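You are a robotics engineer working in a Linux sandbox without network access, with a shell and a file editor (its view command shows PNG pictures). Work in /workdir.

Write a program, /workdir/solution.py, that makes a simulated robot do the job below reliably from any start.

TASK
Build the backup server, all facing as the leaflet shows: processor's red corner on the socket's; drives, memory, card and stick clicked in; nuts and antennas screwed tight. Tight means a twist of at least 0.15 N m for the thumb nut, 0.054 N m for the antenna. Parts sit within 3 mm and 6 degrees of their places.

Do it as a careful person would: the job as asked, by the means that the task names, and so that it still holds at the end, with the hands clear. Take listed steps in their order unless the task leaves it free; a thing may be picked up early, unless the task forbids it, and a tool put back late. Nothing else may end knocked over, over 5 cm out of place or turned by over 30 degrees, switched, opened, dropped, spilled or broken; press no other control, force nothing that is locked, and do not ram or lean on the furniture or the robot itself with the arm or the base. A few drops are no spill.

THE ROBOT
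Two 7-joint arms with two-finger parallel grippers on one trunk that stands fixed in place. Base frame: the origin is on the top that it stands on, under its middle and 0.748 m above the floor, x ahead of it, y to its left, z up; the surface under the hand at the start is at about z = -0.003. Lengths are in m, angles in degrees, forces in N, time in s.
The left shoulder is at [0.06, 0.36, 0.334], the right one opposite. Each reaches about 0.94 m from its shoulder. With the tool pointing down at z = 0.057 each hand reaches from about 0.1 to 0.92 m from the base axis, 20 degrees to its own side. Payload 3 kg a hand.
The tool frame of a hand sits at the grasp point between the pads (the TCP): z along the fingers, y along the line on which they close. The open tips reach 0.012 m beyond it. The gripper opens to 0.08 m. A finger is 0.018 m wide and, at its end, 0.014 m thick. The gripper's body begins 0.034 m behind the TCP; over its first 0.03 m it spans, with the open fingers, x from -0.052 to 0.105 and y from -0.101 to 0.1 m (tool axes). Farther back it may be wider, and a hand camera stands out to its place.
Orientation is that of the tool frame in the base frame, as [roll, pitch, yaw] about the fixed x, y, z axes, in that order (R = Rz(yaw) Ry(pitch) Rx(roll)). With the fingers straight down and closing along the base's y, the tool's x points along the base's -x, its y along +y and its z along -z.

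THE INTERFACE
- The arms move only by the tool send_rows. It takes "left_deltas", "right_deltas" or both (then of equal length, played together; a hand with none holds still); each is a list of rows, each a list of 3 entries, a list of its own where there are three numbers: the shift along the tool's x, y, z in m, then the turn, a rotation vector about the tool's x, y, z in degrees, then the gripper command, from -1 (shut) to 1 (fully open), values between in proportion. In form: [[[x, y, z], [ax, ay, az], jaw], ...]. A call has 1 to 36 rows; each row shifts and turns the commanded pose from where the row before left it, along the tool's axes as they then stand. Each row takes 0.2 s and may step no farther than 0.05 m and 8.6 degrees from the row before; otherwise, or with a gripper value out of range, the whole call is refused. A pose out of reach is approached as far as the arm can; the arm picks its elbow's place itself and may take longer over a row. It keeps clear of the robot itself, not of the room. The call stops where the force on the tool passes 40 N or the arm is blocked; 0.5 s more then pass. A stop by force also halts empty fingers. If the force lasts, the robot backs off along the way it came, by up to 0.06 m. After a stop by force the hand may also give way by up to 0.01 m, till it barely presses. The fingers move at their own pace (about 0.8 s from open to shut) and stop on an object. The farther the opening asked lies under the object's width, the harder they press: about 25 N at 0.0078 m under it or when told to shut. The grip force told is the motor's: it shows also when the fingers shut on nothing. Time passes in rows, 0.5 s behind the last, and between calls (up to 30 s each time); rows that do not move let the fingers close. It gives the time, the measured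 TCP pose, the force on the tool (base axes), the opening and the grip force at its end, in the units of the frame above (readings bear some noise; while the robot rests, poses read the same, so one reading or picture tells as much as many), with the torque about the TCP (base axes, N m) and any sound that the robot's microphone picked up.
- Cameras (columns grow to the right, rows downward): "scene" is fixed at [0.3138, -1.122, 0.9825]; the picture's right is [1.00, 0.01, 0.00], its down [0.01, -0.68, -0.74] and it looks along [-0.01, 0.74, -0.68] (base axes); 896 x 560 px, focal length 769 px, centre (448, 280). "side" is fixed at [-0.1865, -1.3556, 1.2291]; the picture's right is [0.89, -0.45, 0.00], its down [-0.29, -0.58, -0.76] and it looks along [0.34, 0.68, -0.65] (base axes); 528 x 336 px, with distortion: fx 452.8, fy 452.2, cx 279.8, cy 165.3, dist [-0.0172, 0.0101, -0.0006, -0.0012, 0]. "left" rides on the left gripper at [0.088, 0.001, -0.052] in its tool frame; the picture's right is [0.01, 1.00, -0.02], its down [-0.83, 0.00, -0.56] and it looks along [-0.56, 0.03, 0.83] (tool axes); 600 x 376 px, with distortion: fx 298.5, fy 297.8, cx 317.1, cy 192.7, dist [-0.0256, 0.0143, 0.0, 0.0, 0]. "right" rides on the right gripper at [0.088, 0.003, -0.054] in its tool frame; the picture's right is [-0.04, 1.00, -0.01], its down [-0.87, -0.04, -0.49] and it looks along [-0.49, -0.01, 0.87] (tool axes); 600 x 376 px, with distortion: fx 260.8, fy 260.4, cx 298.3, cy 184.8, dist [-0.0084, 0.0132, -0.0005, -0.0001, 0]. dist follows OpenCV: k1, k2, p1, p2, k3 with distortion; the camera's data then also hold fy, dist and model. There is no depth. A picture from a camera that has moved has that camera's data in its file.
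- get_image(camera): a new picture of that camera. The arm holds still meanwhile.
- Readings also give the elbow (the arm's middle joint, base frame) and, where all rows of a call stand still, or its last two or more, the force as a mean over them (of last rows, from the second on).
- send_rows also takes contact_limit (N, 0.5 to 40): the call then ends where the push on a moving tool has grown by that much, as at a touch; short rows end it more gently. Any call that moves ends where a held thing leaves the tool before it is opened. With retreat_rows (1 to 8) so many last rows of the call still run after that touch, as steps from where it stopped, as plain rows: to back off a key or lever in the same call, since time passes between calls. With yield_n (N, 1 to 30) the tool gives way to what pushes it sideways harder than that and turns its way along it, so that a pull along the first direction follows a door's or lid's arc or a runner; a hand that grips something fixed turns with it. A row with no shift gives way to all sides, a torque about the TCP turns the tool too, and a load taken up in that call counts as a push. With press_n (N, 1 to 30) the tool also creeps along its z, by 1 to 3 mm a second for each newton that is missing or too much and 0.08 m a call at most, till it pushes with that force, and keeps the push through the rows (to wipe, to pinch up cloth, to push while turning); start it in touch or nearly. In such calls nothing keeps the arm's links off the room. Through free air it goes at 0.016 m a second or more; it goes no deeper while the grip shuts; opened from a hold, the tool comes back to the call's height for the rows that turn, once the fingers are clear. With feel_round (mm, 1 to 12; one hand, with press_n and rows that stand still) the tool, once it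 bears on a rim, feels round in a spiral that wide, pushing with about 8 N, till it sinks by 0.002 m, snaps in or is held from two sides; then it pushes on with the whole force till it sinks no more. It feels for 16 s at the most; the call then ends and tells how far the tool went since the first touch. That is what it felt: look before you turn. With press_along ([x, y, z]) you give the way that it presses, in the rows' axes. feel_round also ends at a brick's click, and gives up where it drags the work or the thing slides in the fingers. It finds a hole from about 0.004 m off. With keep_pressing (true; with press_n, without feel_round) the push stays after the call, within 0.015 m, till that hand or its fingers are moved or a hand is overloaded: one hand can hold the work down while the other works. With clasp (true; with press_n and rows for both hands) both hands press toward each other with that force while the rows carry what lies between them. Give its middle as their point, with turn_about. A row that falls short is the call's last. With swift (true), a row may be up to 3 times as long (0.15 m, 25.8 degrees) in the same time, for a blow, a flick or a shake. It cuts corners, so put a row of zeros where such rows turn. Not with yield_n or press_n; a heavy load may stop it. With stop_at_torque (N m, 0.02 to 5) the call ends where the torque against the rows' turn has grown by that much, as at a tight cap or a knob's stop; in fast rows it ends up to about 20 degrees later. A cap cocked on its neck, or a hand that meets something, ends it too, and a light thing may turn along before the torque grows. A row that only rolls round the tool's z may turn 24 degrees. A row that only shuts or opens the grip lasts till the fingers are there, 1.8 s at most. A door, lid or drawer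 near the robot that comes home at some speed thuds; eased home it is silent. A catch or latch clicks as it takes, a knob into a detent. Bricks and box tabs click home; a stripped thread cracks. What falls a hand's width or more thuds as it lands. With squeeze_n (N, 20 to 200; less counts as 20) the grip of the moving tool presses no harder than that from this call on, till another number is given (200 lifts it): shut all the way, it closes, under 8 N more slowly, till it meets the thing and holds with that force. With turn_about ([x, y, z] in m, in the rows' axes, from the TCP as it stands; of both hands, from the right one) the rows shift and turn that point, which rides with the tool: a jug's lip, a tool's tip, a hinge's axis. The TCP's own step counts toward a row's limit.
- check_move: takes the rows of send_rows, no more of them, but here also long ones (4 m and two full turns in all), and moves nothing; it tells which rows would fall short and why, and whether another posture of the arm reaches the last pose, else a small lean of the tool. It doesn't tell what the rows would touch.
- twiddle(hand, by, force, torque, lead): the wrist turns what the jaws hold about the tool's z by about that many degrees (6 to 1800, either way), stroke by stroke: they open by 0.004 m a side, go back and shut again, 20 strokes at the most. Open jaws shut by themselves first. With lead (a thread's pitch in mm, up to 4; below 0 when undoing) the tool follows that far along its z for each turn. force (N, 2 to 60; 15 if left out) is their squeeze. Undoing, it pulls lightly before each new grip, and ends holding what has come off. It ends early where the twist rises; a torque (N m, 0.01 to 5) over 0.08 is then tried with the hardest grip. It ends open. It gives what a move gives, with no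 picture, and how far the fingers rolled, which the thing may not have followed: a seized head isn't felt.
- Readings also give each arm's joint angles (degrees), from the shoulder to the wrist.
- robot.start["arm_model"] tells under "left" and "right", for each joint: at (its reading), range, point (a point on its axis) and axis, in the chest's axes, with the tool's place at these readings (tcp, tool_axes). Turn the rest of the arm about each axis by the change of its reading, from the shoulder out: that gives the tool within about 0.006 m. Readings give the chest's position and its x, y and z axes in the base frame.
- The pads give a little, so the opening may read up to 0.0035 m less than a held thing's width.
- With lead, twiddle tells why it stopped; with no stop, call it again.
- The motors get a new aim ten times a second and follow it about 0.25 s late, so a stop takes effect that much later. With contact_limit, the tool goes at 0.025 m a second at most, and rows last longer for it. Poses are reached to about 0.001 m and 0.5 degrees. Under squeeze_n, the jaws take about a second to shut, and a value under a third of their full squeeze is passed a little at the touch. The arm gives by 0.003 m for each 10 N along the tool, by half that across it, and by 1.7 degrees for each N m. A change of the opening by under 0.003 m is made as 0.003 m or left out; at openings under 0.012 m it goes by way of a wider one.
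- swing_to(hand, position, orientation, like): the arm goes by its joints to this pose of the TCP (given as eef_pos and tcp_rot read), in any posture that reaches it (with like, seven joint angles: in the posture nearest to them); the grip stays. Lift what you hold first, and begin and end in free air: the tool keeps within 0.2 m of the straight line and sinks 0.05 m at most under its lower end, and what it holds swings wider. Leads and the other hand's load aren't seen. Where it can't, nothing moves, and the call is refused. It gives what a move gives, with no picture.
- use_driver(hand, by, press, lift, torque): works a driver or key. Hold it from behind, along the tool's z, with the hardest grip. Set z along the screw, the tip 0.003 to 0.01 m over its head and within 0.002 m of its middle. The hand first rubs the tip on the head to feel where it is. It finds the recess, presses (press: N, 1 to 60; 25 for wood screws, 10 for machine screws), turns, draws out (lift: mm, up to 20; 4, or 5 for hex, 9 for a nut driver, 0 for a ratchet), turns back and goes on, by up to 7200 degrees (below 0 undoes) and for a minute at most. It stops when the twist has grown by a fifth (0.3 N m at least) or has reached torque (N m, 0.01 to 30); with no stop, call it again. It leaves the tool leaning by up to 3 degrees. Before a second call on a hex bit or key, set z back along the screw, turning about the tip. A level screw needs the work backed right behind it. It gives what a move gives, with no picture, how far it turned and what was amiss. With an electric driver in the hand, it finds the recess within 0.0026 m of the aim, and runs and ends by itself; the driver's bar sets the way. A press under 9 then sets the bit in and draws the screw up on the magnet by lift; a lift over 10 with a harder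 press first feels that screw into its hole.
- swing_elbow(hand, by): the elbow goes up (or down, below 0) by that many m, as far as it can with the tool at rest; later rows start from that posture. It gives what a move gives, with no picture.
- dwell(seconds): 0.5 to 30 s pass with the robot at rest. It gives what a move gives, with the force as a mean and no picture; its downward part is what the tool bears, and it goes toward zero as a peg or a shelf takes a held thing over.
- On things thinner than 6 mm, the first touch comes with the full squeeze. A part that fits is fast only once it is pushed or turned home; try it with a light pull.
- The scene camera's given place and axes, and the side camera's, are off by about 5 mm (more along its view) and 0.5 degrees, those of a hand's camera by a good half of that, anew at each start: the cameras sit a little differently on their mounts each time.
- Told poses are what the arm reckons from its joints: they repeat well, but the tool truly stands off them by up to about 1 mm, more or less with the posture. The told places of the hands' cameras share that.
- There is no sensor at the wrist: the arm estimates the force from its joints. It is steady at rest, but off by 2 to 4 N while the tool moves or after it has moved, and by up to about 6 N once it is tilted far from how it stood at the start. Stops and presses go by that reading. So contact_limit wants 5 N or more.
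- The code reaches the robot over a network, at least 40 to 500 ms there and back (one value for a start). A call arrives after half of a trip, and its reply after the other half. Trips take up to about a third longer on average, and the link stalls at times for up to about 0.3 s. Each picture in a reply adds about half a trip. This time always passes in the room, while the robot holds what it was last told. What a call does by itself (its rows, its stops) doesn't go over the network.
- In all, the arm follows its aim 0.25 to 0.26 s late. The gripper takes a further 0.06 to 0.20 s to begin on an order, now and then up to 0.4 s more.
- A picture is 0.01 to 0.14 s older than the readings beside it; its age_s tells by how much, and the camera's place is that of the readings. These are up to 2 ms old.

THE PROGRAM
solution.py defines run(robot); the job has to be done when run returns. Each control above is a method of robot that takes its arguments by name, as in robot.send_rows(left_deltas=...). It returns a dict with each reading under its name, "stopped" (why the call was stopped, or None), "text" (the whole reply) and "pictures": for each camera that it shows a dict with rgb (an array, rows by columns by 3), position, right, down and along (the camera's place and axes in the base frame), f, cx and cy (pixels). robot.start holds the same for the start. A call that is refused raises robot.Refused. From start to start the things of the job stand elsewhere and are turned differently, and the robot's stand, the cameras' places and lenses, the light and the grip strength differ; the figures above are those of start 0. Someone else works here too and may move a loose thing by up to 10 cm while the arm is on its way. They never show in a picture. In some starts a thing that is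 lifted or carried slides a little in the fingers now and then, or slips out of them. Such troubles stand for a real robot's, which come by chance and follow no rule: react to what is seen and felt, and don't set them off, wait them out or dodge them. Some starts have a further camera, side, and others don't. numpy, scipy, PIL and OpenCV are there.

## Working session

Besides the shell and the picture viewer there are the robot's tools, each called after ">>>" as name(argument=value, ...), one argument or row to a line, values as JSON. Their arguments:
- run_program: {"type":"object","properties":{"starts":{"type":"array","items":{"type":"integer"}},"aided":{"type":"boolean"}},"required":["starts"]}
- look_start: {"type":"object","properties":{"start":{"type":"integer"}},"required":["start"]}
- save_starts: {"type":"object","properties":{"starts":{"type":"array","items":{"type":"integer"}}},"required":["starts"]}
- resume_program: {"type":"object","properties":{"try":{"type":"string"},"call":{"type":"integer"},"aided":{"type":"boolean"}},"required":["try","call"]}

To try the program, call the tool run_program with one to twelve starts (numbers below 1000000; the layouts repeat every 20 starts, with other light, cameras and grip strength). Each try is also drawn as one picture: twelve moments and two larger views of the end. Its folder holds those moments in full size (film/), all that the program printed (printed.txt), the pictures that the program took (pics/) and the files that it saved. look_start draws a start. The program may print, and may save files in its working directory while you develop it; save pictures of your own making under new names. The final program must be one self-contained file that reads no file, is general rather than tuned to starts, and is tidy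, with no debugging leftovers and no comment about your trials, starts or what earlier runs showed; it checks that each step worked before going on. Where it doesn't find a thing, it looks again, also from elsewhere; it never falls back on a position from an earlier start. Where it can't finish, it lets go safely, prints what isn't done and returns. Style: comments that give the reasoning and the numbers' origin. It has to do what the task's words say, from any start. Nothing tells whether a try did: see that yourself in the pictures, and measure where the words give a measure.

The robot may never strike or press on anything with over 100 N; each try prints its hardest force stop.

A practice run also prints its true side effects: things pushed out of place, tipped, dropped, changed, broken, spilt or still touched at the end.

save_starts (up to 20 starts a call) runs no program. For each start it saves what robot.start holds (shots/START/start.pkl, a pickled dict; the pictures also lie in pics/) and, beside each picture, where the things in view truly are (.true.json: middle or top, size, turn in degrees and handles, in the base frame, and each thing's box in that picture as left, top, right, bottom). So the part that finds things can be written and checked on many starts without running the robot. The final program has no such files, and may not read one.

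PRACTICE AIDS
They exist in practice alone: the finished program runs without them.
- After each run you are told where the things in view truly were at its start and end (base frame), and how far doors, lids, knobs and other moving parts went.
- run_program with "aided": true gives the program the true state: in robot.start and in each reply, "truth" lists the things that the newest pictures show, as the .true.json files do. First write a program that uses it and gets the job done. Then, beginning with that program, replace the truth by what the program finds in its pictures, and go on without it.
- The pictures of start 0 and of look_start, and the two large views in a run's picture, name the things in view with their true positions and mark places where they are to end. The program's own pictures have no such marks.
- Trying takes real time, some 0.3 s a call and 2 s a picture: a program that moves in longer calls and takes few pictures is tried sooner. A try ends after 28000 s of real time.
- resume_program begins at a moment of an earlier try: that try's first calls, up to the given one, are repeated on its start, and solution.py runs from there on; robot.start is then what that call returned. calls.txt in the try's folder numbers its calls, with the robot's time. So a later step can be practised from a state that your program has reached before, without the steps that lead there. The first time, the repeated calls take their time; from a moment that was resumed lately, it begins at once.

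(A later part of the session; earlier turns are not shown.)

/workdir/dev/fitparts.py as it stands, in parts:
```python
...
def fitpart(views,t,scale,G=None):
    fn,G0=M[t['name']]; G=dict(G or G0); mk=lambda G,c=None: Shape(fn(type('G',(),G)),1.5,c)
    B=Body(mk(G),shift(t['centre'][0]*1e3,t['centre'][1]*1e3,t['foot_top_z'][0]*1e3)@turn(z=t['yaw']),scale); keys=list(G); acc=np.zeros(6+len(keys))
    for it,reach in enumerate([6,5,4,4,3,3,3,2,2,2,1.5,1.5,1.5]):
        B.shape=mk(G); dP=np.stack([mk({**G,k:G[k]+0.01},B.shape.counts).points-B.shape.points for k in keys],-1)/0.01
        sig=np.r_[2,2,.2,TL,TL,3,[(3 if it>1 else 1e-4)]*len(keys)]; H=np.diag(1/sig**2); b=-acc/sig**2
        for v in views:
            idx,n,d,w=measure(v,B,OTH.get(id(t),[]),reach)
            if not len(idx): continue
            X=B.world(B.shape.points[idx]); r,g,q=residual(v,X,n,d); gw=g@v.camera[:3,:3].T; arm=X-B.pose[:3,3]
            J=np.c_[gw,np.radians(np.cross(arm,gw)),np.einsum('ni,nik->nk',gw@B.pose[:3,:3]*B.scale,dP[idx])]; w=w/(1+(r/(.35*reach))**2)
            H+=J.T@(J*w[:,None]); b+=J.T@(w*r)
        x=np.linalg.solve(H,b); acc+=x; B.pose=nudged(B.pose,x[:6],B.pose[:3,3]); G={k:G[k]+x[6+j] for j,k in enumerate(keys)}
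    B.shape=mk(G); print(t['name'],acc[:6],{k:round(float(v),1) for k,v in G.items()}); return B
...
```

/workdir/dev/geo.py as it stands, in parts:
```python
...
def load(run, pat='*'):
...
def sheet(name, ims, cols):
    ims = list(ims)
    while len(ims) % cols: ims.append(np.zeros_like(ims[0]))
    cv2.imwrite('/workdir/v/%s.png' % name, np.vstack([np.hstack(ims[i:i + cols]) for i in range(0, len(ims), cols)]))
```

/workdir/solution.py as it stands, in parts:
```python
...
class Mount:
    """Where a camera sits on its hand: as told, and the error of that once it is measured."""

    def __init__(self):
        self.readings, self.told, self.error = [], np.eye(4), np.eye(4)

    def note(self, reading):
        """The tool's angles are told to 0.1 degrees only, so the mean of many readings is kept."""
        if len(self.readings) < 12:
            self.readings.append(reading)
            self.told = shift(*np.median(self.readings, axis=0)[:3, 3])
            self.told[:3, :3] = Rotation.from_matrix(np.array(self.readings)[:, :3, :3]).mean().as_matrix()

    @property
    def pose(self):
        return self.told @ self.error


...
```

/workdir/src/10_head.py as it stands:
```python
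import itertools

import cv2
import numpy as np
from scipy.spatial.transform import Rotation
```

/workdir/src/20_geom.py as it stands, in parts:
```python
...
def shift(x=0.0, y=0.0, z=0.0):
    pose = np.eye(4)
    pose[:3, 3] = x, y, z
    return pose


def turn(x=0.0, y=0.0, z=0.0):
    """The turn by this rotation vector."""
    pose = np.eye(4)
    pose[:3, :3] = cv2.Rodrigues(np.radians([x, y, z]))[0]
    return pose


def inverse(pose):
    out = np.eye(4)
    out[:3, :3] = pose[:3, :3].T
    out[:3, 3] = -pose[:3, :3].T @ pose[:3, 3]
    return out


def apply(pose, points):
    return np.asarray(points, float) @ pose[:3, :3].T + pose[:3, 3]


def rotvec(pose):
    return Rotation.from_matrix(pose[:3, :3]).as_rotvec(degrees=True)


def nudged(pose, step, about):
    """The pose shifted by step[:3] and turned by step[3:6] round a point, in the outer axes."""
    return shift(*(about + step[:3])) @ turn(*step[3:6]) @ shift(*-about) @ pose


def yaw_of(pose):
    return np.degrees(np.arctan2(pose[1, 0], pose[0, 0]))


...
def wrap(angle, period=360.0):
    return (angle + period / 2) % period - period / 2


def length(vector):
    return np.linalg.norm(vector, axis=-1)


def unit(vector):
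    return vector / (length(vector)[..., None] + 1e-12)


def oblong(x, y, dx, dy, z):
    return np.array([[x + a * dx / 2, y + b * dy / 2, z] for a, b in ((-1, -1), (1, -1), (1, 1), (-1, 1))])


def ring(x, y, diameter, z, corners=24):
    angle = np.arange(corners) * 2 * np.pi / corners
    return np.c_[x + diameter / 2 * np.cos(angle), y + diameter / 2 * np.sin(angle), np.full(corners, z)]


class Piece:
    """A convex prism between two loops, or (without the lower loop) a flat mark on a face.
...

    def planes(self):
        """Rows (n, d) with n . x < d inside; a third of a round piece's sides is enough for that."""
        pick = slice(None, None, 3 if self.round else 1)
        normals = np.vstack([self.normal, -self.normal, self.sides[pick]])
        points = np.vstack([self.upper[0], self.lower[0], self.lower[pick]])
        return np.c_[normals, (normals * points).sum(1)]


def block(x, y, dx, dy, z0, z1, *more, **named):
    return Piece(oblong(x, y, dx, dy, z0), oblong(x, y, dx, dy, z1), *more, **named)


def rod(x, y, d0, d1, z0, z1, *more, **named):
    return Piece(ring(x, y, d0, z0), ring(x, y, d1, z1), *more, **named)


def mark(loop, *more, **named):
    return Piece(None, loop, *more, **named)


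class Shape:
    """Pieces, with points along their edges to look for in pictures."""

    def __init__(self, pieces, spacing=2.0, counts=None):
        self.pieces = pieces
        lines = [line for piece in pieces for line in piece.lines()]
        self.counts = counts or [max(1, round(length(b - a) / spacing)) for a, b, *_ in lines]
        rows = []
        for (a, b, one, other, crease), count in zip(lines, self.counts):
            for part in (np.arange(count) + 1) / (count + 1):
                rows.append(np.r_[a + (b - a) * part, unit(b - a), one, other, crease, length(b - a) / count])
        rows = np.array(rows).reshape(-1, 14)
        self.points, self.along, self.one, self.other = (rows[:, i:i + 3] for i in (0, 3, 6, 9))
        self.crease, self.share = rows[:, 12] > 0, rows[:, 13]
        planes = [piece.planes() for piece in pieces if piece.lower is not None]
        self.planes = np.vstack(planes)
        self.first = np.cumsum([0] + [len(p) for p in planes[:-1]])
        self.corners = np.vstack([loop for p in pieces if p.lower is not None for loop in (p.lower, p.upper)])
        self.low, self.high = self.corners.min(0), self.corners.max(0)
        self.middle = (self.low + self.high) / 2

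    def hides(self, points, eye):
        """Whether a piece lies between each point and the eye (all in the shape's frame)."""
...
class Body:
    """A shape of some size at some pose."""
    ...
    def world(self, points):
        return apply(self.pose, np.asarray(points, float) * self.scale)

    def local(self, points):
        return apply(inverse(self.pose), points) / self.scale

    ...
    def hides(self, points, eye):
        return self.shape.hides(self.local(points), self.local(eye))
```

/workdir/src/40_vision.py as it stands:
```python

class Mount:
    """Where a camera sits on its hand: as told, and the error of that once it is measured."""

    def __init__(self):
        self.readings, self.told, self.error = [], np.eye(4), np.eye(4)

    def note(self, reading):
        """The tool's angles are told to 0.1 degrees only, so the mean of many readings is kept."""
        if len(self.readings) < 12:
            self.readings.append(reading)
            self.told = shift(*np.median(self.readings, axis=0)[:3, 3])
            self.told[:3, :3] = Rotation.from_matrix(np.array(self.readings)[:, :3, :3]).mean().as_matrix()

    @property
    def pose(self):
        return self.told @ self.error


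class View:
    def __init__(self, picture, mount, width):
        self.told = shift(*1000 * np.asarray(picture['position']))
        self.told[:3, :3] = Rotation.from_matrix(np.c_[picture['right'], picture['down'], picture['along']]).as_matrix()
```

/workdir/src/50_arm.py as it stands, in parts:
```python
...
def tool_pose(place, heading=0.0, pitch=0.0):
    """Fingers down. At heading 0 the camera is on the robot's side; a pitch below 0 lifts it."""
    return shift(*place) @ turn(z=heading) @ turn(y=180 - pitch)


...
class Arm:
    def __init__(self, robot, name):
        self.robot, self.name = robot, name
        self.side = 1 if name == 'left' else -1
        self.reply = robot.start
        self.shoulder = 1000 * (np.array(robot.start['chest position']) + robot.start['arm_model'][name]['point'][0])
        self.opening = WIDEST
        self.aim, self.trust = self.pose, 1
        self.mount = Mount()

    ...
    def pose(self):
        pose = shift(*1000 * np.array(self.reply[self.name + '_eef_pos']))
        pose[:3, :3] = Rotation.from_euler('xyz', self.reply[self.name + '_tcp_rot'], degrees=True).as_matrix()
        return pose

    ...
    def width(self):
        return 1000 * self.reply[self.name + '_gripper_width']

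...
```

```bash
cd /workdir/dev && python3 - <<'E'
import json,glob
def T(s):
    d={}
    for f in glob.glob('/workdir/shots/%d/pics/*.true.json'%s):
        j=json.load(open(f)); j=j if isinstance(j,list) else j.get('things',j)
        for t in j: d[t['name'],tuple(t.get('centre',t.get('top',[0,0,0])))]=t
    return sorted((k[0][:9],*[round(x*1000) for x in k[1]],t.get('yaw'),t.get('tilt')) for k,t in d.items() if k[0] in('backup server','thumb nut','memory module','coin cell'))
for a,b in ((19,39),(11,1011),(14,5014)): print(T(a)); print(T(b)); print()
E
cat > ik.py <<'E'
import pickle
for f in ['../src/10_head.py', '../src/20_geom.py','../src/40_vision.py','../src/50_arm.py']: exec(open(f).read())
from scipy.optimize import least_squares
np.set_printoptions(precision=1,suppress=True,linewidth=200)
m=pickle.load(open('/workdir/shots/0/start.pkl','rb'))['arm_model']['left']
P=np.array(m['point'])*1e3+[0,0,334]; A=np.array(m['axis']); T0=shift(*np.array(m['tcp'])*1e3+[0,0,334]); T0[:3,:3]=np.array(m['tool_axes']).T; R=np.array(m['range'])
def fk(q):
    T=np.eye(4)
    for p,a,d in zip(P,A,q-np.array(m['at'])): T=T@shift(*p)@turn(*a*d)@shift(*-p)
    return T@T0
def ik(T):
    best=None
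    for q0 in ([0,-20,0,160,0,60,0],[60,-50,-40,165,60,60,0],[-60,-50,40,165,-60,60,0],[90,80,-90,165,60,60,0],[0,-80,0,165,0,90,0]):
        def f(q): e=inverse(T)@fk(q); return np.r_[e[:3,3],5*rotvec(e),1e-3*(q-q0)]
        s=least_squares(f,q0,bounds=(R[:,0]+1,R[:,1]-1),max_nfev=40)
        if s.cost<.1: return s.x
if __name__=='__main__':
  for z in (30,60,110,180,250):
    for r in range(120,330,20):
        q=ik(tool_pose((60+r,360,z)))
        if q is not None:
            print(z,r,q)
            if abs(q[0])<5: break
E
python3 ik.py
```

```text
[('backup se', 312, -113, 35, -68.0, 0), ('coin cell', 243, 174, 13, -10.0, 0), ('memory mo', 246, 267, 19, 99.0, 0), ('memory mo', 292, 260, 19, 93.0, 0), ('thumb nut', 498, 118, 11, 179.0, 0), ('thumb nut', 544, 149, 5, -96.0, 90)]
[('backup se', 312, -113, 35, -68.0, 0), ('coin cell', 243, 174, 13, -10.0, 0), ('memory mo', 246, 267, 19, 99.0, 0), ('memory mo', 292, 260, 19, 93.0, 0), ('thumb nut', 498, 118, 11, 179.0, 0), ('thumb nut', 544, 149, 5, -96.0, 90)]

[('backup se', 279, -97, 33, -26.0, 0), ('memory mo', 119, 245, 18, 88.0, 0), ('memory mo', 198, 261, 18, 103.0, 0), ('thumb nut', 280, 148, 10, -75.0, 0), ('thumb nut', 291, 109, 10, 148.0, 0)]
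[('backup se', 279, -97, 33, -26.0, 0), ('memory mo', 119, 245, 18, 88.0, 0), ('memory mo', 198, 261, 18, 103.0, 0), ('thumb nut', 280, 148, 10, -75.0, 0), ('thumb nut', 291, 109, 10, 148.0, 0)]

[('backup se', 233, -118, 38, 94.0, 0), ('coin cell', 201, 141, 17, -169.0, 0), ('memory mo', 193, 237, 23, 105.0, 0), ('memory mo', 214, 258, 23, 101.0, 0), ('thumb nut', 421, 100, 7, 47.0, 0), ('thumb nut', 434, 169, 15, 56.0, 0)]
[('backup se', 233, -118, 38, 94.0, 0), ('coin cell', 201, 141, 17, -169.0, 0), ('memory mo', 193, 237, 23, 105.0, 0), ('memory mo', 214, 258, 23, 101.0, 0), ('thumb nut', 422, 100, 7, 47.0, 0), ('thumb nut', 434, 169, 15, 56.0, 0)]

30 120 [  27.5   12.    -9.7  173.   157.4    5.2 -139.5]
30 140 [ 136.7  -12.4 -162.   173.  -141.7    6.2  116.2]
30 160 [ 124.1  -13.4 -152.8  173.  -129.     7.8  100. ]
30 180 [ 110.1  -15.6 -140.7  173.  -117.7   11.1   86.5]
30 200 [  92.4  -22.2 -125.2  173.  -108.4   19.    74.5]
30 220 [  98.4  -21.6 -127.8  170.5 -103.5   17.4   72.6]
30 240 [ 118.8  -16.9 -143.4  167.7  -97.8   10.1   72.2]
30 260 [ 116.2  -18.8 -139.4  165.9  -91.7   12.1   67.1]
30 280 [ 18.   13.9  -0.6 166.   71.3   0.2 -53.9]
30 300 [  1.7  12.8   4.3 169.7  21.6  -2.6 -15.7]
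60 140 [ -16.8    4.    35.1  173.   148.    -4.4 -129.9]
60 160 [ -28.3    5.2   50.5  173.   132.4   -5.5 -110.4]
60 180 [-40.3   7.5  63.3 173.  118.   -7.6 -95.4]
60 200 [-52.9  14.   73.7 172.6 104.  -13.8 -84.1]
60 220 [-57.9  23.6  74.6 169.3  99.7 -23.1 -85.1]
60 260 [  84.   -16.  -106.9  171.4  -76.1   15.8   52.2]
60 280 [ 58.5   4.7 -45.5 173.   42.3   5.  -29.2]
60 300 [ 12.1   3.8  -9.5 172.2   8.5   4.2  -5.9]
60 320 [  2.5   5.4  -2.  168.9   1.8   5.7  -1.3]
110 280 [ 51.4 -26.6 -70.1 173.  -58.3  29.7  38. ]
110 300 [ 31.1 -13.  -39.4 173.  -26.1  18.9  17.3]
110 320 [  0.   -8.   -0.  170.5   0.   17.5  -0. ]
180 260 [ 54.9 -82.9 -73.4 173.  -72.7  84.9  48.2]
180 280 [ 40.3 -46.5 -53.6 173.  -48.7  50.9  33. ]
180 300 [  3.5 -28.7  -4.6 172.9  -3.8  35.7   2.6]
250 240 [ 44.3 -77.3 -49.  173.  -48.1  82.   39. ]
250 260 [ 24.4 -56.1 -28.7 173.  -26.8  62.3  20.6]
250 280 [  0.  -45.6  -0.  171.3   0.   54.3  -0. ]
```

```bash
cd /workdir/dev
python3 - <<'E'
import re
s=open('../src/20_geom.py').read()
s=s.replace('''    def planes(self):''','''    def faces(self):
        """Each face as (normal, loop of corners)."""
        yield self.normal, self.upper
        if self.lower is not None:
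            yield -self.normal, self.lower
            for i in range(0, len(self.upper), 3 if self.round else 1):
                yield self.sides[i - 1], np.array([self.lower[i - 1], self.lower[i], self.upper[i], self.upper[i - 1]])

    def planes(self):''')
s=s.replace('''    """Pieces, with points along their edges to look for in pictures."""

    def __init__(self, pieces, spacing=2.0, counts=None):
        self.pieces = pieces
        lines = [line for piece in pieces for line in piece.lines()]
        self.counts = counts or [max(1, round(length(b - a) / spacing)) for a, b, *_ in lines]
        rows = []
        for (a, b, one, other, crease), count in zip(lines, self.counts):
''','''    """Pieces, with points along their edges and spots on their faces to look for in pictures."""

    def __init__(self, pieces, spacing=2.0):
        self.pieces = pieces
        rows = []
        for a, b, one, other, crease in (line for piece in pieces for line in piece.lines()):
            count = max(1, round(length(b - a) / spacing))
''')
s=s.replace('''        planes = [piece.planes()''','''        spots = [(loop.mean(0) * (1 - part) + corner * part, normal, piece.colour)
                 for piece in pieces if piece.colour for normal, loop in piece.faces()
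                 for corner in loop[::1 + len(loop) // 6] for part in (0.4, 0.75)]
        self.spots, self.facing, self.colours = (np.array([spot[i] for spot in spots]) for i in range(3))
        planes = [piece.planes()''')
open('../src/20_geom.py','w').write(s)
E
cat > ../src/30_models.py <<'E'


# ---------------------------------------------------------------------------------------------
# The kit. Sizes are those of the parts at a tray length of 280 mm; the common scale is measured.
# A part stands on its origin, is gripped along its y, and shows its label or chip towards -y.
# ---------------------------------------------------------------------------------------------

FRONT = turn(x=90)                  # lays a drawing in (x, height) on a part's front
BACK = turn(z=180) @ FRONT
SOCKET = (-83, -34)
STUDS = [(-119, -34), (-47, -34)]
POSTS = [(36, 70), (116, 70)]
MEMORY_SLOTS = [(-83, 56), (-83, 26)]
BAYS = [(34, -2), (62, -2), (90, -2), (118, -2)]
CARD_SLOT, CELL_SLOT, STICK_SLOT = (-12, 42), (-12, -48), (76, -64)
PRINT_TOP = 16


def slot(place, outer, mouth, top, colour):
    return [block(*place, *outer, PRINT_TOP, top, colour, 'ts'), mark(oblong(*place, *mouth, top))]


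def server_pieces():
    pieces = [block(0, 0, 280, 174, 0, 14, edges=''), block(0, 0, 272, 166, 14, PRINT_TOP, 'green', 't'),
              block(76, -2, 107.6, 81.8, PRINT_TOP, 55, 'black', 'ts'),
              block(*SOCKET, 47, 47, PRINT_TOP, 22, edges='tb')]
    pieces += [mark(oblong(*bay, 10.6, 70.9, 55)) for bay in BAYS]
    for place in MEMORY_SLOTS:
        pieces += slot(place, (76.8, 11.8), (68.8, 3.8), 28, None)
    pieces += slot(CARD_SLOT, (11.8, 62.8), (3.8, 54.8), 28, None)
    pieces += slot(CELL_SLOT, (11.8, 29), (4.3, 21.3), 27, None)
    pieces += slot(STICK_SLOT, (18.8, 11.3), (12.8, 5.1), 31, None)
    for angle in (0, 90, 180, 270):
        corner = shift(*SOCKET) @ turn(z=angle)
        pieces += [block(side * 17.75, 21.4, 11.5, 4.2, 22, 25.5, edges='', at=corner) for side in (-1, 1)]
        wall = [(23.5, 23.5), (12, 23.5), (12, 19.3), (19.3, 19.3), (19.3, 12), (23.5, 12)]
        pieces.append(mark([(x, y, 25.5) for x, y in wall], at=corner))
    for stud, post in zip(STUDS, POSTS):
        pieces += [rod(*stud, 5, 5, PRINT_TOP, 80, edges=''), rod(*post, 10, 5, PRINT_TOP, 37.5, edges='')]
    return pieces


SERVER = Shape(server_pieces(), 3.0)
FINGER = Shape([block(0, 7, 21, 18, -12, 13.5), Piece(oblong(0, 42, 26, 50, -36), oblong(0, 7, 21, 18, -6))])

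SHAPES = {
    'processor': Shape([block(0, 0, 37.5, 37.5, 0, 2, edges='b'), block(0, 0, 35, 35, 2, 5.5, 'steel', 't'),
                        mark([(-17, -17, 5.5), (-5, -17, 5.5), (-17, -5, 5.5)], 'red')]),
    'memory module': Shape([block(0, 0, 68, 3, 8, 32, 'teal', 'ts'), block(0, 0, 68, 3, 0, 8, edges='')]
                           + [mark(oblong(x, 19.8, 12.2, 14.5, 1.6), 'black', at=face)
                              for x in (-24, -8, 8, 24) for face in (FRONT, BACK)], 3.0),
    'network card': Shape([block(0, 0, 54, 3, 9, 48, 'red', 'ts'), block(0, 0, 54, 3, 0, 9, edges=''),
                           block(0, 27, 25.5, 23, 1.5, 4, 'steel', at=FRONT)]),
    'coin cell': Shape([rod(0, 10, 20, 20, -1.6, 1.6, 'steel', at=FRONT)]),
    'heat sink': Shape([block(0, 0, 88, 48, 0, 4, 'steel')]
                       + [block(4.8 * k, 0, 2, 48, 4, 28, edges='ts' if abs(k) == 5 else 't') for k in range(-5, 6)]
                       + [mark(ring(x, 0, 6.8, 4, 12)) for x in (-36, 36)], 4.0),
    'cooling fan': Shape([block(0, 0, 88, 50, 0, 12, 'black'), mark(ring(0, 0, 44.4, 12)), mark(ring(0, 0, 18, 11.6), 'steel')]
                         + [mark(ring(x, 0, 7, 12, 12)) for x in (-36, 36)], 3.0),
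    'thumb nut': Shape([rod(0, 0, 22, 22, 4, 16, 'brass'), rod(0, 0, 12, 12, 0, 4, 'brass', 'sb'), mark(ring(0, 0, 5.5, 16, 12))]),
    'antenna': Shape([rod(0, 0, 12, 8, 14, 100, 'black', 'ts'), rod(0, 0, 12, 12, 0, 14, edges='')], 4.0),
    'boot stick': Shape([block(0, 0, 17.2, 7.4, 13, 51.5, 'yellow'), block(0, 0, 12, 4.5, 0, 13, edges='')]),
    'hard drive': Shape([block(0, 0, 70, 9.5, 12, 100, 'steel', 'ts'), block(0, 0, 70, 9.5, 0, 12, edges=''),
                         mark(oblong(0, 68, 58, 48, 4.8), 'orange', at=FRONT)], 3.0),
}
E
cat > ../src/40_vision.py <<'E'


# ---------------------------------------------------------------------------------------------
# Pictures, and fitting shapes to the edges in them
# ---------------------------------------------------------------------------------------------

class Mount:
    """Where a camera sits on its hand: as told, and the error of that once it is measured."""

    def __init__(self):
        self.readings, self.told, self.error = [], np.eye(4), np.eye(4)
        self.white = np.ones(3)

    def note(self, reading):
        """The tool's angles are told to 0.1 degrees only, so the mean of many readings is kept."""
        if len(self.readings) < 12:
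            self.readings.append(reading)
            self.told = shift(*np.median(self.readings, axis=0)[:3, 3])
            self.told[:3, :3] = Rotation.from_matrix(np.array(self.readings)[:, :3, :3]).mean().as_matrix()

    @property
    def pose(self):
        return self.told @ self.error


def fingers(tool, width):
    return [Body(FINGER, tool @ turn(z=angle) @ shift(y=width / 2)) for angle in (0, 180)]


def sample(image, pixels, how=cv2.INTER_CUBIC):
    pixels = np.float32(pixels)
    return cv2.remap(image, pixels[..., 0], pixels[..., 1], how, borderMode=cv2.BORDER_REPLICATE)


class View:
    """A hand camera's picture, freed of distortion."""

    def __init__(self, picture, mount, width):
        self.mount, self.width = mount, width
        self.focal = np.array([picture['f'], picture.get('fy', picture['f'])])
        self.centre = np.array([picture['cx'], picture['cy']]) - 0.5    # told from the pixel's corner
        lens = np.array([[self.focal[0], 0, self.centre[0]], [0, self.focal[1], self.centre[1]], [0, 0, 1]])
        size = picture['rgb'].shape[1::-1]
        u, v = cv2.initUndistortRectifyMap(lens, np.float64(picture.get('dist', np.zeros(5))), None, lens, size,
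                                           cv2.CV_32FC1)
        plain = sample(np.float32(picture['rgb']), np.dstack([u, v]), cv2.INTER_LANCZOS4)
        self.rgb = cv2.GaussianBlur(plain.clip(0, 255), (0, 0), 0.6)
        self.valid = np.pad(((u > 3) & (v > 3) & (u < size[0] - 4) & (v < size[1] - 4))[3:-3, 3:-3], 3)
        self.told = shift(*1000 * np.asarray(picture['position']))
        self.told[:3, :3] = Rotation.from_matrix(np.c_[picture['right'], picture['down'], picture['along']]).as_matrix()
        self.slack = np.eye(4)          # what the arm's reckoning is off by in this one posture

    @property
    def camera(self):
        return self.told @ self.mount.error @ self.slack

    @property
    def eye(self):
        return self.camera[:3, 3]

    @property
    def tool(self):
        return self.told @ inverse(self.mount.told)

    def pixels(self, points):
        seen = apply(inverse(self.camera), points)
        return seen[..., :2] / np.maximum(seen[..., 2:], 1e-3) * self.focal + self.centre

    def index(self, pixels):
        whole = np.clip(np.round(pixels), 0, np.array(self.valid.shape[::-1]) - 1).astype(int)
        return whole[..., 1], whole[..., 0]

    def sees(self, points, others=()):
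        """Which points lie in the picture and behind neither the fingers nor one of the others."""
        seen = self.valid[self.index(self.pixels(points))]
        for body in list(others) + fingers(self.tool, self.width):
            if seen.any():
                seen[seen] = ~body.hides(points[seen], self.eye)
        return seen

    def outline(self, body, others=()):
        """The numbers of the body's edge points that show here."""
        shape = body.shape
        towards = unit(body.local(self.eye) - shape.points)
        one, other = (towards * shape.one).sum(1), (towards * shape.other).sum(1)
        shown = np.flatnonzero(np.where(shape.crease, np.maximum(one, other) > 0.1, (one > 0) != (other > 0)))
        lifted = body.world(shape.points[shown] + 0.5 * (shape.one[shown] + shape.other[shown]))
        return shown[self.sees(lifted, [body, *others])]


class Edges:
    """What one picture shows across a body's outline, up to `reach` pixels to either side.

    For each point and each offset, `place` is the offset of the picture's edge next to it and
    `trust` (0 to 1) says how distinct that edge is.
    """

    def __init__(self, view, body, shown, reach):
        shape = body.shape
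        points = body.world(shape.points[shown])
        pixels = view.pixels(points)
        along = view.pixels(body.world(shape.points[shown] + shape.along[shown])) - pixels
        self.share = np.minimum(length(along) * shape.share[shown] / 3, 1)      # 3 pixels make one measure
        along = unit(along)
        across = along[:, ::-1] * [-1, 1]
        offsets = np.arange(-2 * reach - 2, 2 * reach + 3) / 2
        strip = pixels[:, None] + offsets[:, None] * across[:, None]
        colour = sum(sample(view.rgb, strip + step * along[:, None]) for step in (-1.2, 0, 1.2)) / 3
        slope = length(colour[:, 2:] - colour[:, :-2])
        before, here, after = slope[:, :-2], slope[:, 1:-1], slope[:, 2:]
        offsets = offsets[2:-2]
        place = offsets + 0.25 * np.clip((before - after) / (before - 2 * here + after - 1e-6), -1, 1)
        strength = here / (3 + 0.06 * colour[:, 2:-2].mean(2))                  # against grain and shading
        trust = (here >= before) * (here > after) * strength ** 2 / (strength ** 2 + 1)
        trust *= view.valid[view.index(strip[:, 2:-2])]
        nearness = np.float32(1 / (1 + (offsets[:, None] - offsets) ** 2))
        best = (trust[:, None, :] * nearness).argmax(2)
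        self.place, self.trust = np.take_along_axis(place, best, 1), np.take_along_axis(trust, best, 1)
        # Pixels across the edge for each mm, degree or unit of scale of the body or the camera.
        seen = apply(inverse(view.camera), points)
        pull = np.c_[across * view.focal, -(across * view.focal * seen[:, :2]).sum(1) / seen[:, 2]] / seen[:, 2:]
        self.by_camera = -np.c_[pull, np.radians(np.cross(seen, pull))]
        pull, lever = pull @ view.camera[:3, :3].T, points - body.pose[:3, 3]
        self.by_body = np.c_[pull, np.radians(np.cross(lever, pull)), (pull * lever).sum(1)]


def edges_of(body, views, others, reach):
    shown = [view.outline(body, others) for view in views]
    return [Edges(view, body, numbers, reach) for view, numbers in zip(views, shown) if len(numbers)]


def best_step(edges, ways, reach, tries):
    """The sum of the `ways` (rows of 7, one standard deviation each) that lays the outline on edges.

    Like edges lie side by side (fins, slots), so the robust fit starts from many random sums.
    """
    place, trust, share, moves = (np.concatenate([getattr(e, name) for e in edges])
                                  for name in ('place', 'trust', 'share', 'by_body'))
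    moves = moves @ ways.T
    count, free = moves.shape
    squares = (moves[:, :, None] * moves[:, None, :]).reshape(count, -1)
    steps = np.random.default_rng(0).normal(size=(tries, free)) * np.linspace(0, 1.2, tries)[:, None] ** 0.3
    for width in (3, 2, 2, 1.5, 1.5, 1, 1, 1):
        offsets = steps @ moves.T
        at = np.arange(count), np.clip(np.round(2 * (offsets + reach)), 0, 4 * reach).astype(int)
        weight = share * trust[at] / (1 + ((place[at] - offsets) / width) ** 2) ** 2
        stiffness = (weight @ squares).reshape(-1, free, free) + np.eye(free)
        steps = np.linalg.solve(stiffness, ((weight * place[at]) @ moves)[..., None])[..., 0]
    best = (weight.sum(1) - 0.5 * (steps ** 2).sum(1)).argmax()
    return steps[best] @ ways, weight[best].sum() / share.sum()


def leeway(place=0.0, height=0.0, lean=0.0, yaw=0.0, scale=0.0):
    return np.diag([place, place, height, lean, lean, yaw, scale])


def fit(body, views, ways, others=(), tries=60):
    """The body moved onto the pictures' edges, and the share of its outline that they bear out."""
    rough = edges_of(body, views, others, 1)
    if not rough:
        return body, 0.0
    doubt = np.percentile(length(np.vstack([e.by_body for e in rough]) @ ways.T), 90)
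    score = 0.0
    for reach, count in ((int(min(3 + 2.5 * doubt, 20)), tries), (3, 1), (3, 1)):
        edges = edges_of(body, views, others, reach)
        if not edges:
            return body, 0.0
        step, score = best_step(edges, ways, reach, count)
        body = Body(body.shape, nudged(body.pose, step, body.pose[:3, 3]), body.scale * (1 + step[6]))
    return body, score


def calibrate(server, views):
    """Fit the server's pose and scale together with the errors of the cameras' mounts.

    The mounts are told some 3 mm and 0.3 degrees off, far more than a slot's play. Each picture is
    first laid on the server by itself; the joint fit then hands that slack over to the mounts.
    """
    mounts = list(dict.fromkeys(view.mount for view in views))
    scores = []
    for view in views:
        alone, score = fit(server, [view], leeway(4, 8, 0.3, 1.5), tries=200)
        view.slack = view.slack @ inverse(view.camera) @ server.pose @ inverse(alone.pose) @ view.camera
        scores.append(score)
    used = [view for view, score in zip(views, scores) if score > 0.65 * np.median(scores)]
    first = 7 + 6 * len(mounts)
    for loose in (8, 4, 2, 1, 1, 1, 1, 1):
        errors = [mount.error for mount in mounts] + [view.slack for view in used]
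        state = np.concatenate([np.zeros(7)] + [np.r_[error[:3, 3], rotvec(error)] for error in errors])
        spread = np.r_[10, 10, 10, 1e-3, 1e-3, 5, 0.05, np.tile(np.repeat([3, 0.5], 3), len(mounts)),
                       np.tile(np.repeat([0.25, 0.05], 3), len(used)) * loose]
        stiffness, load = np.diag(spread ** -2), -state / spread ** 2
        for number, view in enumerate(used):
            for edges in edges_of(server, [view], (), 2):
                off = edges.place[:, 4]
                weight = edges.share * edges.trust[:, 4] / (1 + off ** 2) ** 2
                moves = np.c_[edges.by_body, edges.by_camera, edges.by_camera]
                at = np.r_[:7, 7 + 6 * mounts.index(view.mount) + np.r_[:6], first + 6 * number + np.r_[:6]]
                stiffness[np.ix_(at, at)] += moves.T @ (moves * weight[:, None])
                load[at] += moves.T @ (weight * off)
        step = np.linalg.solve(stiffness, load)
        server = Body(SERVER, nudged(server.pose, step, server.pose[:3, 3]), server.scale * (1 + step[6]))
        changes = [shift(*change[:3]) @ turn(*change[3:]) for change in step[7:].reshape(-1, 6)]
        for mount, change in zip(mounts, changes):
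            mount.error = mount.error @ change
        for view, change in zip(used, changes[len(mounts):]):
            view.slack = view.slack @ change
    calibrate.debug = scores, np.array([np.r_[v.slack[:3, 3], rotvec(v.slack)] for v in used])
    for view in views:
        view.slack = np.eye(4)
    return server
E
cat > lib.py <<'E'
import glob, pickle, sys, time, os
os.environ['OPENBLAS_NUM_THREADS']='1'
for f in sorted(glob.glob('/workdir/src/*.py')): exec(compile(open(f).read(), f, 'exec'))
cv2.setNumThreads(1)
np.set_printoptions(precision=2, suppress=True, linewidth=200)
def records(run):
    f = open(run + '/rec.pk', 'rb'); out = []
    while True:
        try: out.append(pickle.load(f))
        except Exception: break
    files = [p for p in sorted(glob.glob(run + '/pics/*.png'), key=lambda p: int(p.split('/')[-1].split('_')[0])) if not p.split('/')[-1].startswith('000')]; k = 0
    for name, kw, rep in out:
        if isinstance(rep, dict):
            for c, p in rep['pictures'].items():
                if name == 'start': p['file'] = run + '/pics/000_%s.png' % c
                elif k < len(files): p['file'] = files[k]; assert c in files[k], (c, files[k]); k += 1
    return out
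def load(run):
    mounts = {'left': Mount(), 'right': Mount()}; views = []; truth = {}
    for n, (name, kw, rep) in enumerate(records(run)):
        if not isinstance(rep, dict): continue
        if 'left_eef_pos' in rep: st = rep
        for t in rep.get('truth') or []:
            if 'centre' in t and not any(k[0] == t['name'] and length(np.subtract(k[1], t['centre'])) < .004 for k in truth): truth[t['name'], tuple(t['centre'])] = t
        for h, p in rep['pictures'].items():
            if h in mounts and 'file' in p:
                v = View({**p, 'rgb': cv2.imread(p['file'])[:, :, ::-1]}, mounts[h], st[h + '_gripper_width'] * 1000); v.hand = h; v.file = p['file']; v.truth = rep.get('truth'); v.state = st
                T = shift(*np.array(st[h + '_eef_pos']) * 1000); T[:3, :3] = Rotation.from_euler('xyz', st[h + '_tcp_rot'], degrees=True).as_matrix()
                mounts[h].note(inverse(T) @ v.told); views.append(v)
    return views, mounts, list(truth.values())
def survey_run(s): return [r for r in glob.glob('/workdir/runs/00[789]_start%d' % s)][0]
def draw(view, bodies, sc=2, crop=None, others=(), gamma=0.6):
    im = cv2.resize((255 * (view.rgb[:, :, ::-1] / 255) ** gamma).astype(np.uint8), None, fx=sc, fy=sc, interpolation=cv2.INTER_CUBIC)
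    for b in bodies:
        for u in view.pixels(b.world(b.shape.points[view.outline(b, [o for o in list(bodies) + list(others) if o is not b])])):
            cv2.circle(im, tuple(np.round(((u + 0.5) * sc - 0.5) * 16).astype(int).tolist()), 10, (255, 0, 255), -1, cv2.LINE_AA, 4)
    if crop: im = cv2.getRectSubPix(im, crop, tuple(np.clip(np.round(view.pixels(bodies[0].middle) * sc), 0, np.array(im.shape[1::-1]) - 1)))
    return np.ascontiguousarray(im[::-1, ::-1])
def sheet(name, ims, cols):
    ims = list(ims)
    while len(ims) % cols: ims.append(np.zeros_like(ims[0]))
    cv2.imwrite('/workdir/v/%s.png' % name, np.vstack([np.hstack(ims[i:i + cols]) for i in range(0, len(ims), cols)]))
def pmap(f, xs):
    import multiprocessing as mp
    with mp.Pool(2) as p: return p.map(f, xs, 1)
E
cat > t_cal.py <<'E'
exec(open('lib.py').read())
def find_server(views):
    step=4; xs,ys=np.arange(0,640,step),np.arange(-440,440,step)
    grid=np.dstack([*np.meshgrid(xs,ys),np.full((len(ys),len(xs)),PRINT_TOP-4)])
    tot=0;cnt=0.5
    for v in views:
        at=v.index(v.pixels(grid)); r,g,b=np.moveaxis(v.rgb[at],2,0)
        tot=tot+v.valid[at]*(g>1.15*np.maximum(r,b)+2); cnt=cnt+v.valid[at]
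    green=np.float32(tot/cnt); best=[]
    span=np.arange(-45,46)*step; pts=np.dstack([*np.meshgrid(span,span),np.zeros((91,91))]).reshape(-1,3)
    for sc in (0.93,0.97,1.01,1.05):
        p=pts/sc; eye=np.array([0,0,1e4])
        t=np.float32(SERVER.hides(p+[0,0,15],eye)&~SERVER.hides(p+[0,0,17],eye)).reshape(91,91)
        for yaw in range(0,360,2):
            m=cv2.matchTemplate(green,cv2.warpAffine(t,cv2.getRotationMatrix2D((45,45),-yaw,1),(91,91)),cv2.TM_CCOEFF_NORMED)
            _,s,_,(i,j)=cv2.minMaxLoc(m); best.append((s,xs[i+45],ys[j+45],yaw,sc))
    s,x,y,yaw,sc=max(best); return Body(SERVER,shift(x,y,-4)@turn(z=yaw),sc),s
def one(s):
    views,mounts,T=load(survey_run(s)); t=[t for t in T if t['name']=='backup server'][0]; t0=time.time()
    B,sc=find_server(views[2:9]); t1=time.time(); cv=views[6:14]+views[18:26]
    e0=np.r_[B.pose[:2,3]-np.array(t['centre'][:2])*1e3,wrap(yaw_of(B.pose)-t['yaw']),B.scale*280-t['size'][0]*1e3]
    B=calibrate(B,cv); scores,sl=calibrate.debug
    e=np.r_[B.pose[:2,3]-np.array(t['centre'][:2])*1e3,B.pose[2,3]-t['foot_top_z'][0]*1e3,wrap(yaw_of(B.pose)-t['yaw']),B.scale*280-t['size'][0]*1e3]
    pickle.dump((B.pose,B.scale,{h:m.error for h,m in mounts.items()}),open(survey_run(s)+'/cal.pk','wb'))
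    return '%2d %.2f %s -> %s sc %.2f/%.2f n%d slack %.2f %.2f mounts %s %s t %.0f %.0f'%(s,sc,e0.round(),e.round(1),min(scores),np.median(scores),len(sl),abs(sl[:,:3]).max(),abs(sl[:,3:]).max(),mounts['left'].error[:3,3].round(1),mounts['right'].error[:3,3].round(1),t1-t0,time.time()-t1)
if __name__=='__main__': print('\n'.join(pmap(one,range(20))))
E
time python3 t_cal.py
```

```text
 0 0.87 [ 1. -3.  0.  8.] -> [ 0.1 -1.8 -0.5  0.6 -0. ] sc 0.58/0.70 n16 slack 1.07 0.21 mounts [-1.4 -0.4  2.8] [ 0.3  1.  -2.5] t 0 2
 1 0.85 [ 1. -5.  0.  6.] -> [ 2.1  0.   1.1 -0.1 -0. ] sc 0.61/0.73 n16 slack 1.01 0.17 mounts [-0.5  1.3 -2.5] [2.6 0.7 3.4] t 0 2
 2 0.88 [-7. -4.  2.  4.] -> [-0.2 -1.5  0.3  0.5  0.7] sc 0.41/0.69 n15 slack 1.12 0.15 mounts [1.7 0.6 5.3] [-0.5  1.1  4.9] t 0 2
 3 0.87 [ -1.   2.  -0. -10.] -> [-0.8 -2.   2.2 -0.2 -0.1] sc 0.66/0.74 n16 slack 1.09 0.13 mounts [-0.3 -1.1 -2.1] [ 1.4 -2.9  0. ] t 0 2
 4 0.94 [-1. -1.  0.  0.] -> [-1.8  0.6  0.5 -0.2  0.7] sc 0.64/0.68 n16 slack 0.42 0.09 mounts [ 1.2 -1.3 -2.4] [ 1.  -0.2  2.4] t 0 2
 5 0.90 [ 1.  5. -1. -1.] -> [ 0.1  1.1  0.7 -0.4  0.3] sc 0.67/0.72 n16 slack 0.29 0.07 mounts [-0.3  0.2 -3.2] [0.8 1.2 5.5] t 0 2
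 6 0.92 [-1. -2.  0.  7.] -> [0.7 2.  1.  0.4 0.8] sc 0.59/0.73 n16 slack 1.68 0.34 mounts [-0.2 -0.6  3.3] [ 2.3  1.9 -1.8] t 0 2
 7 0.93 [-2. -2.  1.  2.] -> [-1.9  0.1  1.7  0.6  0.7] sc 0.65/0.70 n16 slack 0.28 0.07 mounts [-2.1  2.   3.7] [ 1.3 -0.2  1.5] t 0 2
 8 0.89 [-1.  1.  0.  2.] -> [-0.6  2.4  0.8  0.1  0.8] sc 0.54/0.63 n16 slack 0.32 0.07 mounts [-1.3 -1.7  0. ] [ 1.7  0.1 -1.6] t 0 2
 9 0.88 [-4. -1.  1.  4.] -> [ 0.2 -2.6  0.   0.4 -0.2] sc 0.50/0.64 n16 slack 0.54 0.12 mounts [-1.2  3.9 -8.8] [-1.3  1.   1.6] t 0 2
10 0.86 [-3. -2. -1.  2.] -> [-1.1 -1.8  1.2 -0.1  1. ] sc 0.62/0.68 n16 slack 0.29 0.07 mounts [-1.1 -1.5 -4.8] [-2.1 -1.9 -0.4] t 0 2
11 0.85 [-3.  1. -0. -1.] -> [-0.5 -1.6  0.9  0.5  0.8] sc 0.60/0.71 n16 slack 0.43 0.09 mounts [-1.   0.6 -4.9] [-1.3 -2.8  2.6] t 0 2
12 0.91 [3. 1. 0. 5.] -> [ 0.8 -1.5  0.7  0.4  0.6] sc 0.62/0.67 n16 slack 0.34 0.08 mounts [-3.3 -2.7 -5. ] [ 0.8 -1.6  6.9] t 0 2
13 0.87 [ 3.  0. -0.  8.] -> [-1.2  1.7  0.6  0.1  0.3] sc 0.52/0.68 n16 slack 0.86 0.16 mounts [ 0.9 -1.1 -2.2] [2.5 0.  6.7] t 0 2
14 0.88 [-5. -2.  0.  3.] -> [ 1.8 -0.2  0.8  0.2  0.1] sc 0.54/0.67 n16 slack 0.95 0.15 mounts [ 1.5  2.1 -3.1] [-1.6  4.1 -4. ] t 0 2
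15 0.90 [ 5. -1. -1. -1.] -> [ 0.6  2.   0.6 -0.4  0.8] sc 0.57/0.69 n16 slack 0.38 0.08 mounts [ 2.6 -0.2 -1.7] [-0.7  1.5  3. ] t 0 2
16 0.89 [ 0.  1. -1. -8.] -> [ 0.5 -1.   2.3 -0.4  0.2] sc 0.53/0.72 n16 slack 1.03 0.18 mounts [-1.3  1.1 -5.3] [-3.1  3.5  1.9] t 0 2
17 0.86 [-4. -2.  0.  5.] -> [ 0.2 -2.3  0.7  0.5  0.3] sc 0.56/0.67 n16 slack 0.39 0.08 mounts [-2.1  2.3 -0.5] [0.6 1.8 2.1] t 0 2
18 0.90 [-1. -4. -0. -0.] -> [0.4 0.8 1.6 0.4 1.3] sc 0.48/0.67 n16 slack 1.88 0.35 mounts [ 2.   1.5 -0.8] [ 1.5  3.5 -1. ] t 0 2
19 0.89 [ 0. -3.  0.  9.] -> [-1.6 -0.   0.2 -0.1 -0.2] sc 0.66/0.71 n16 slack 0.46 0.08 mounts [-1.2  1.6  4.9] [ 0.2 -0.9  1.3] t 0 2
real	0m28.167s
user	0m54.711s
sys	0m0.619s
```

```bash
cd /workdir/dev && cat > pool_board.py <<'E'
exec(open('lib.py').read())
G=dict(ox=0,oy=1.7,px=272.1,py=166.1,pz=16,mx=-83,m1=56,m2=26,ml=76.8,mw=11.8,mz=28,mil=68.8,miw=3.8,cx=-12,cy=42,cl=62.8,cw=11.8,cz=28,cil=54.8,ciw=3.8,hx=-12,hy=-48,hl=29,hw=12,hz=27,hil=21.2,hiw=4.3,sx=-83,sy=-34,sw=47,sz=22,sz2=25.5,si=38.5,sl=11.5,ux=76,uy=-64,ul=18.8,uw=11.3,uz=31,uil=12.8,uiw=5.1,gx=76,gy=-2,gl=107.6,gw=81.8,gz=55,gp=28,gil=70.9,giw=10.6,td=36,tD=5,tz=80,tx=-83,ty=-34,a1=36,a2=116,ay=70,aD=5.3,az=37.5)
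def board(G):
    g = type('G', (), G)
    P = [block(g.ox, g.oy, g.px, g.py, 0, g.pz, edges='t')]
    def slot(x, y, dx, dy, z, ix, iy): return [block(x, y, dx, dy, g.pz, z, edges='ts'), mark(oblong(x, y, ix, iy, z))]
    P += slot(g.mx, g.m1, g.ml, g.mw, g.mz, g.mil, g.miw) + slot(g.mx, g.m2, g.ml, g.mw, g.mz, g.mil, g.miw)
    P[1].edges = P[3].edges = 'tsb'
    P += slot(g.cx, g.cy, g.cw, g.cl, g.cz, g.ciw, g.cil) + slot(g.hx, g.hy, g.hw, g.hl, g.hz, g.hiw, g.hil) + slot(g.ux, g.uy, g.ul, g.uw, g.uz, g.uil, g.uiw)
    P += [block(g.gx, g.gy, g.gl, g.gw, g.pz, g.gz, edges='ts')] + [mark(oblong(g.gx + g.gp * k, g.gy, g.giw, g.gil, g.gz)) for k in (-1.5, -.5, .5, 1.5)]
    P += [block(g.sx, g.sy, g.sw, g.sw, g.pz, g.sz, edges='b')]
    w = (g.sw - g.si) / 2
    for a in (-1, 1):
        for b in (-1, 1):
            P += [block(g.sx + a * (g.sw - g.sl) / 2, g.sy + b * (g.sw - w) / 2, g.sl, w, g.sz, g.sz2, edges=''), block(g.sx + a * (g.sw - w) / 2, g.sy + b * (g.sw - g.sl) / 2, w, g.sl, g.sz, g.sz2, edges='')]
            o, i, e = g.sw / 2, g.si / 2, g.sw / 2 - g.sl
            P += [mark(np.array([[g.sx + a * x, g.sy + b * y, g.sz2] for x, y in ((o, o), (e, o), (e, i), (i, i), (i, e), (o, e))]))]
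        P += [rod(g.tx + a * g.td, g.ty, g.tD, g.tD, 62, g.tz, edges='ts'), rod(g.tx + a * g.td, g.ty, 5, 5, 16, 62, edges='')]
    P += [rod(x, g.ay, g.aD, g.aD, 29, g.az, edges='ts') for x in (g.a1, g.a2)]
    return Shape(P, 3.0001)
keys=list(G); K=len(keys)
def one(a):
    s,G=a; global SERVER
    views,mounts,T=load(survey_run(s)); P,S,M=pickle.load(open(survey_run(s)+'/cal.pk','rb')); t=[t for t in T if t['name']=='backup server'][0]
    for h in M: mounts[h].error=M[h]
    SERVER=board(G); dP=np.stack([board({**G,k:G[k]+1e-6}).points-SERVER.points for k in keys],-1)/1e-6
    B=Body(SERVER,P,S); H=np.zeros((K,K)); b=np.zeros(K)
    for v in views[9:14]+views[21:26]:
        A,sc=fit(B,[v],leeway(1,1,.2,.3)); idx=v.outline(A); e=Edges(v,A,idx,2); off=e.place[:,4]; w=e.share*e.trust[:,4]/(1+off**2)**2
        J=np.c_[e.by_body[:,:6],np.einsum('ni,nik->nk',e.by_body[:,:3]@A.pose[:3,:3]*S,dP[idx])]; h=J.T@(J*w[:,None]); g=J.T@(w*off)
        h[3,3]+=400;h[4,4]+=400; g[3:5]-=400*rotvec(A.pose@inverse(P))[:2]
        X=np.linalg.solve(h[:6,:6],h[:6,6:]); H+=h[6:,6:]-h[6:,:6]@X; b+=g[6:]-X.T@g[:6]
    return H,b,np.r_[B.local(np.array(t['centre'])*1e3)[:2],t['foot_top_z'][0]*1e3-P[2,3],t['size'][0]*1e3/S,t['size'][2]*1e3/S]
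for it in range(6):
    r=pmap(one,[(s,G) for s in range(20)]); H=sum(a[0] for a in r); b=sum(a[1] for a in r); x=np.linalg.solve(H+np.eye(K)*20,b)*1.5
    G={k:G[k]+x[i] for i,k in enumerate(keys)}; print(abs(x).max())
print({k:round(float(v),1) for k,v in G.items()}, np.mean([a[2] for a in r],0))
E
time python3 pool_board.py
```

```text
1.2440333471861513
0.47134146239881386
0.14646822591015954
0.09142279405817189
0.06881580701739196
0.08187757944899765
{'ox': -0.1, 'oy': 2.0, 'px': 271.1, 'py': 164.7, 'pz': 17.9, 'mx': -83.4, 'm1': 56.2, 'm2': 26.1, 'ml': 77.4, 'mw': 12.2, 'mz': 27.9, 'mil': 68.9, 'miw': 3.6, 'cx': -12.1, 'cy': 42.2, 'cl': 63.2, 'cw': 12.0, 'cz': 27.8, 'cil': 55.0, 'ciw': 3.7, 'hx': -12.1, 'hy': -48.3, 'hl': 29.1, 'hw': 11.8, 'hz': 26.9, 'hil': 21.4, 'hiw': 4.2, 'sx': -83.4, 'sy': -34.2, 'sw': 47.6, 'sz': 22.0, 'sz2': 25.5, 'si': 38.7, 'sl': 11.6, 'ux': 76.4, 'uy': -64.4, 'ul': 19.2, 'uw': 11.4, 'uz': 30.9, 'uil': 12.6, 'uiw': 5.0, 'gx': 76.4, 'gy': -2.0, 'gl': 108.1, 'gw': 82.1, 'gz': 55.0, 'gp': 28.1, 'gil': 71.3, 'giw': 10.6, 'td': 36.2, 'tD': 5.2, 'tz': 78.5, 'tx': -83.4, 'ty': -34.2, 'a1': 36.1, 'a2': 116.6, 'ay': 70.4, 'aD': 4.9, 'az': 37.7} [ -0.04   1.83  -0.88 279.55  80.61]
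real	3m2.126s
user	5m58.635s
sys	0m2.214s
```

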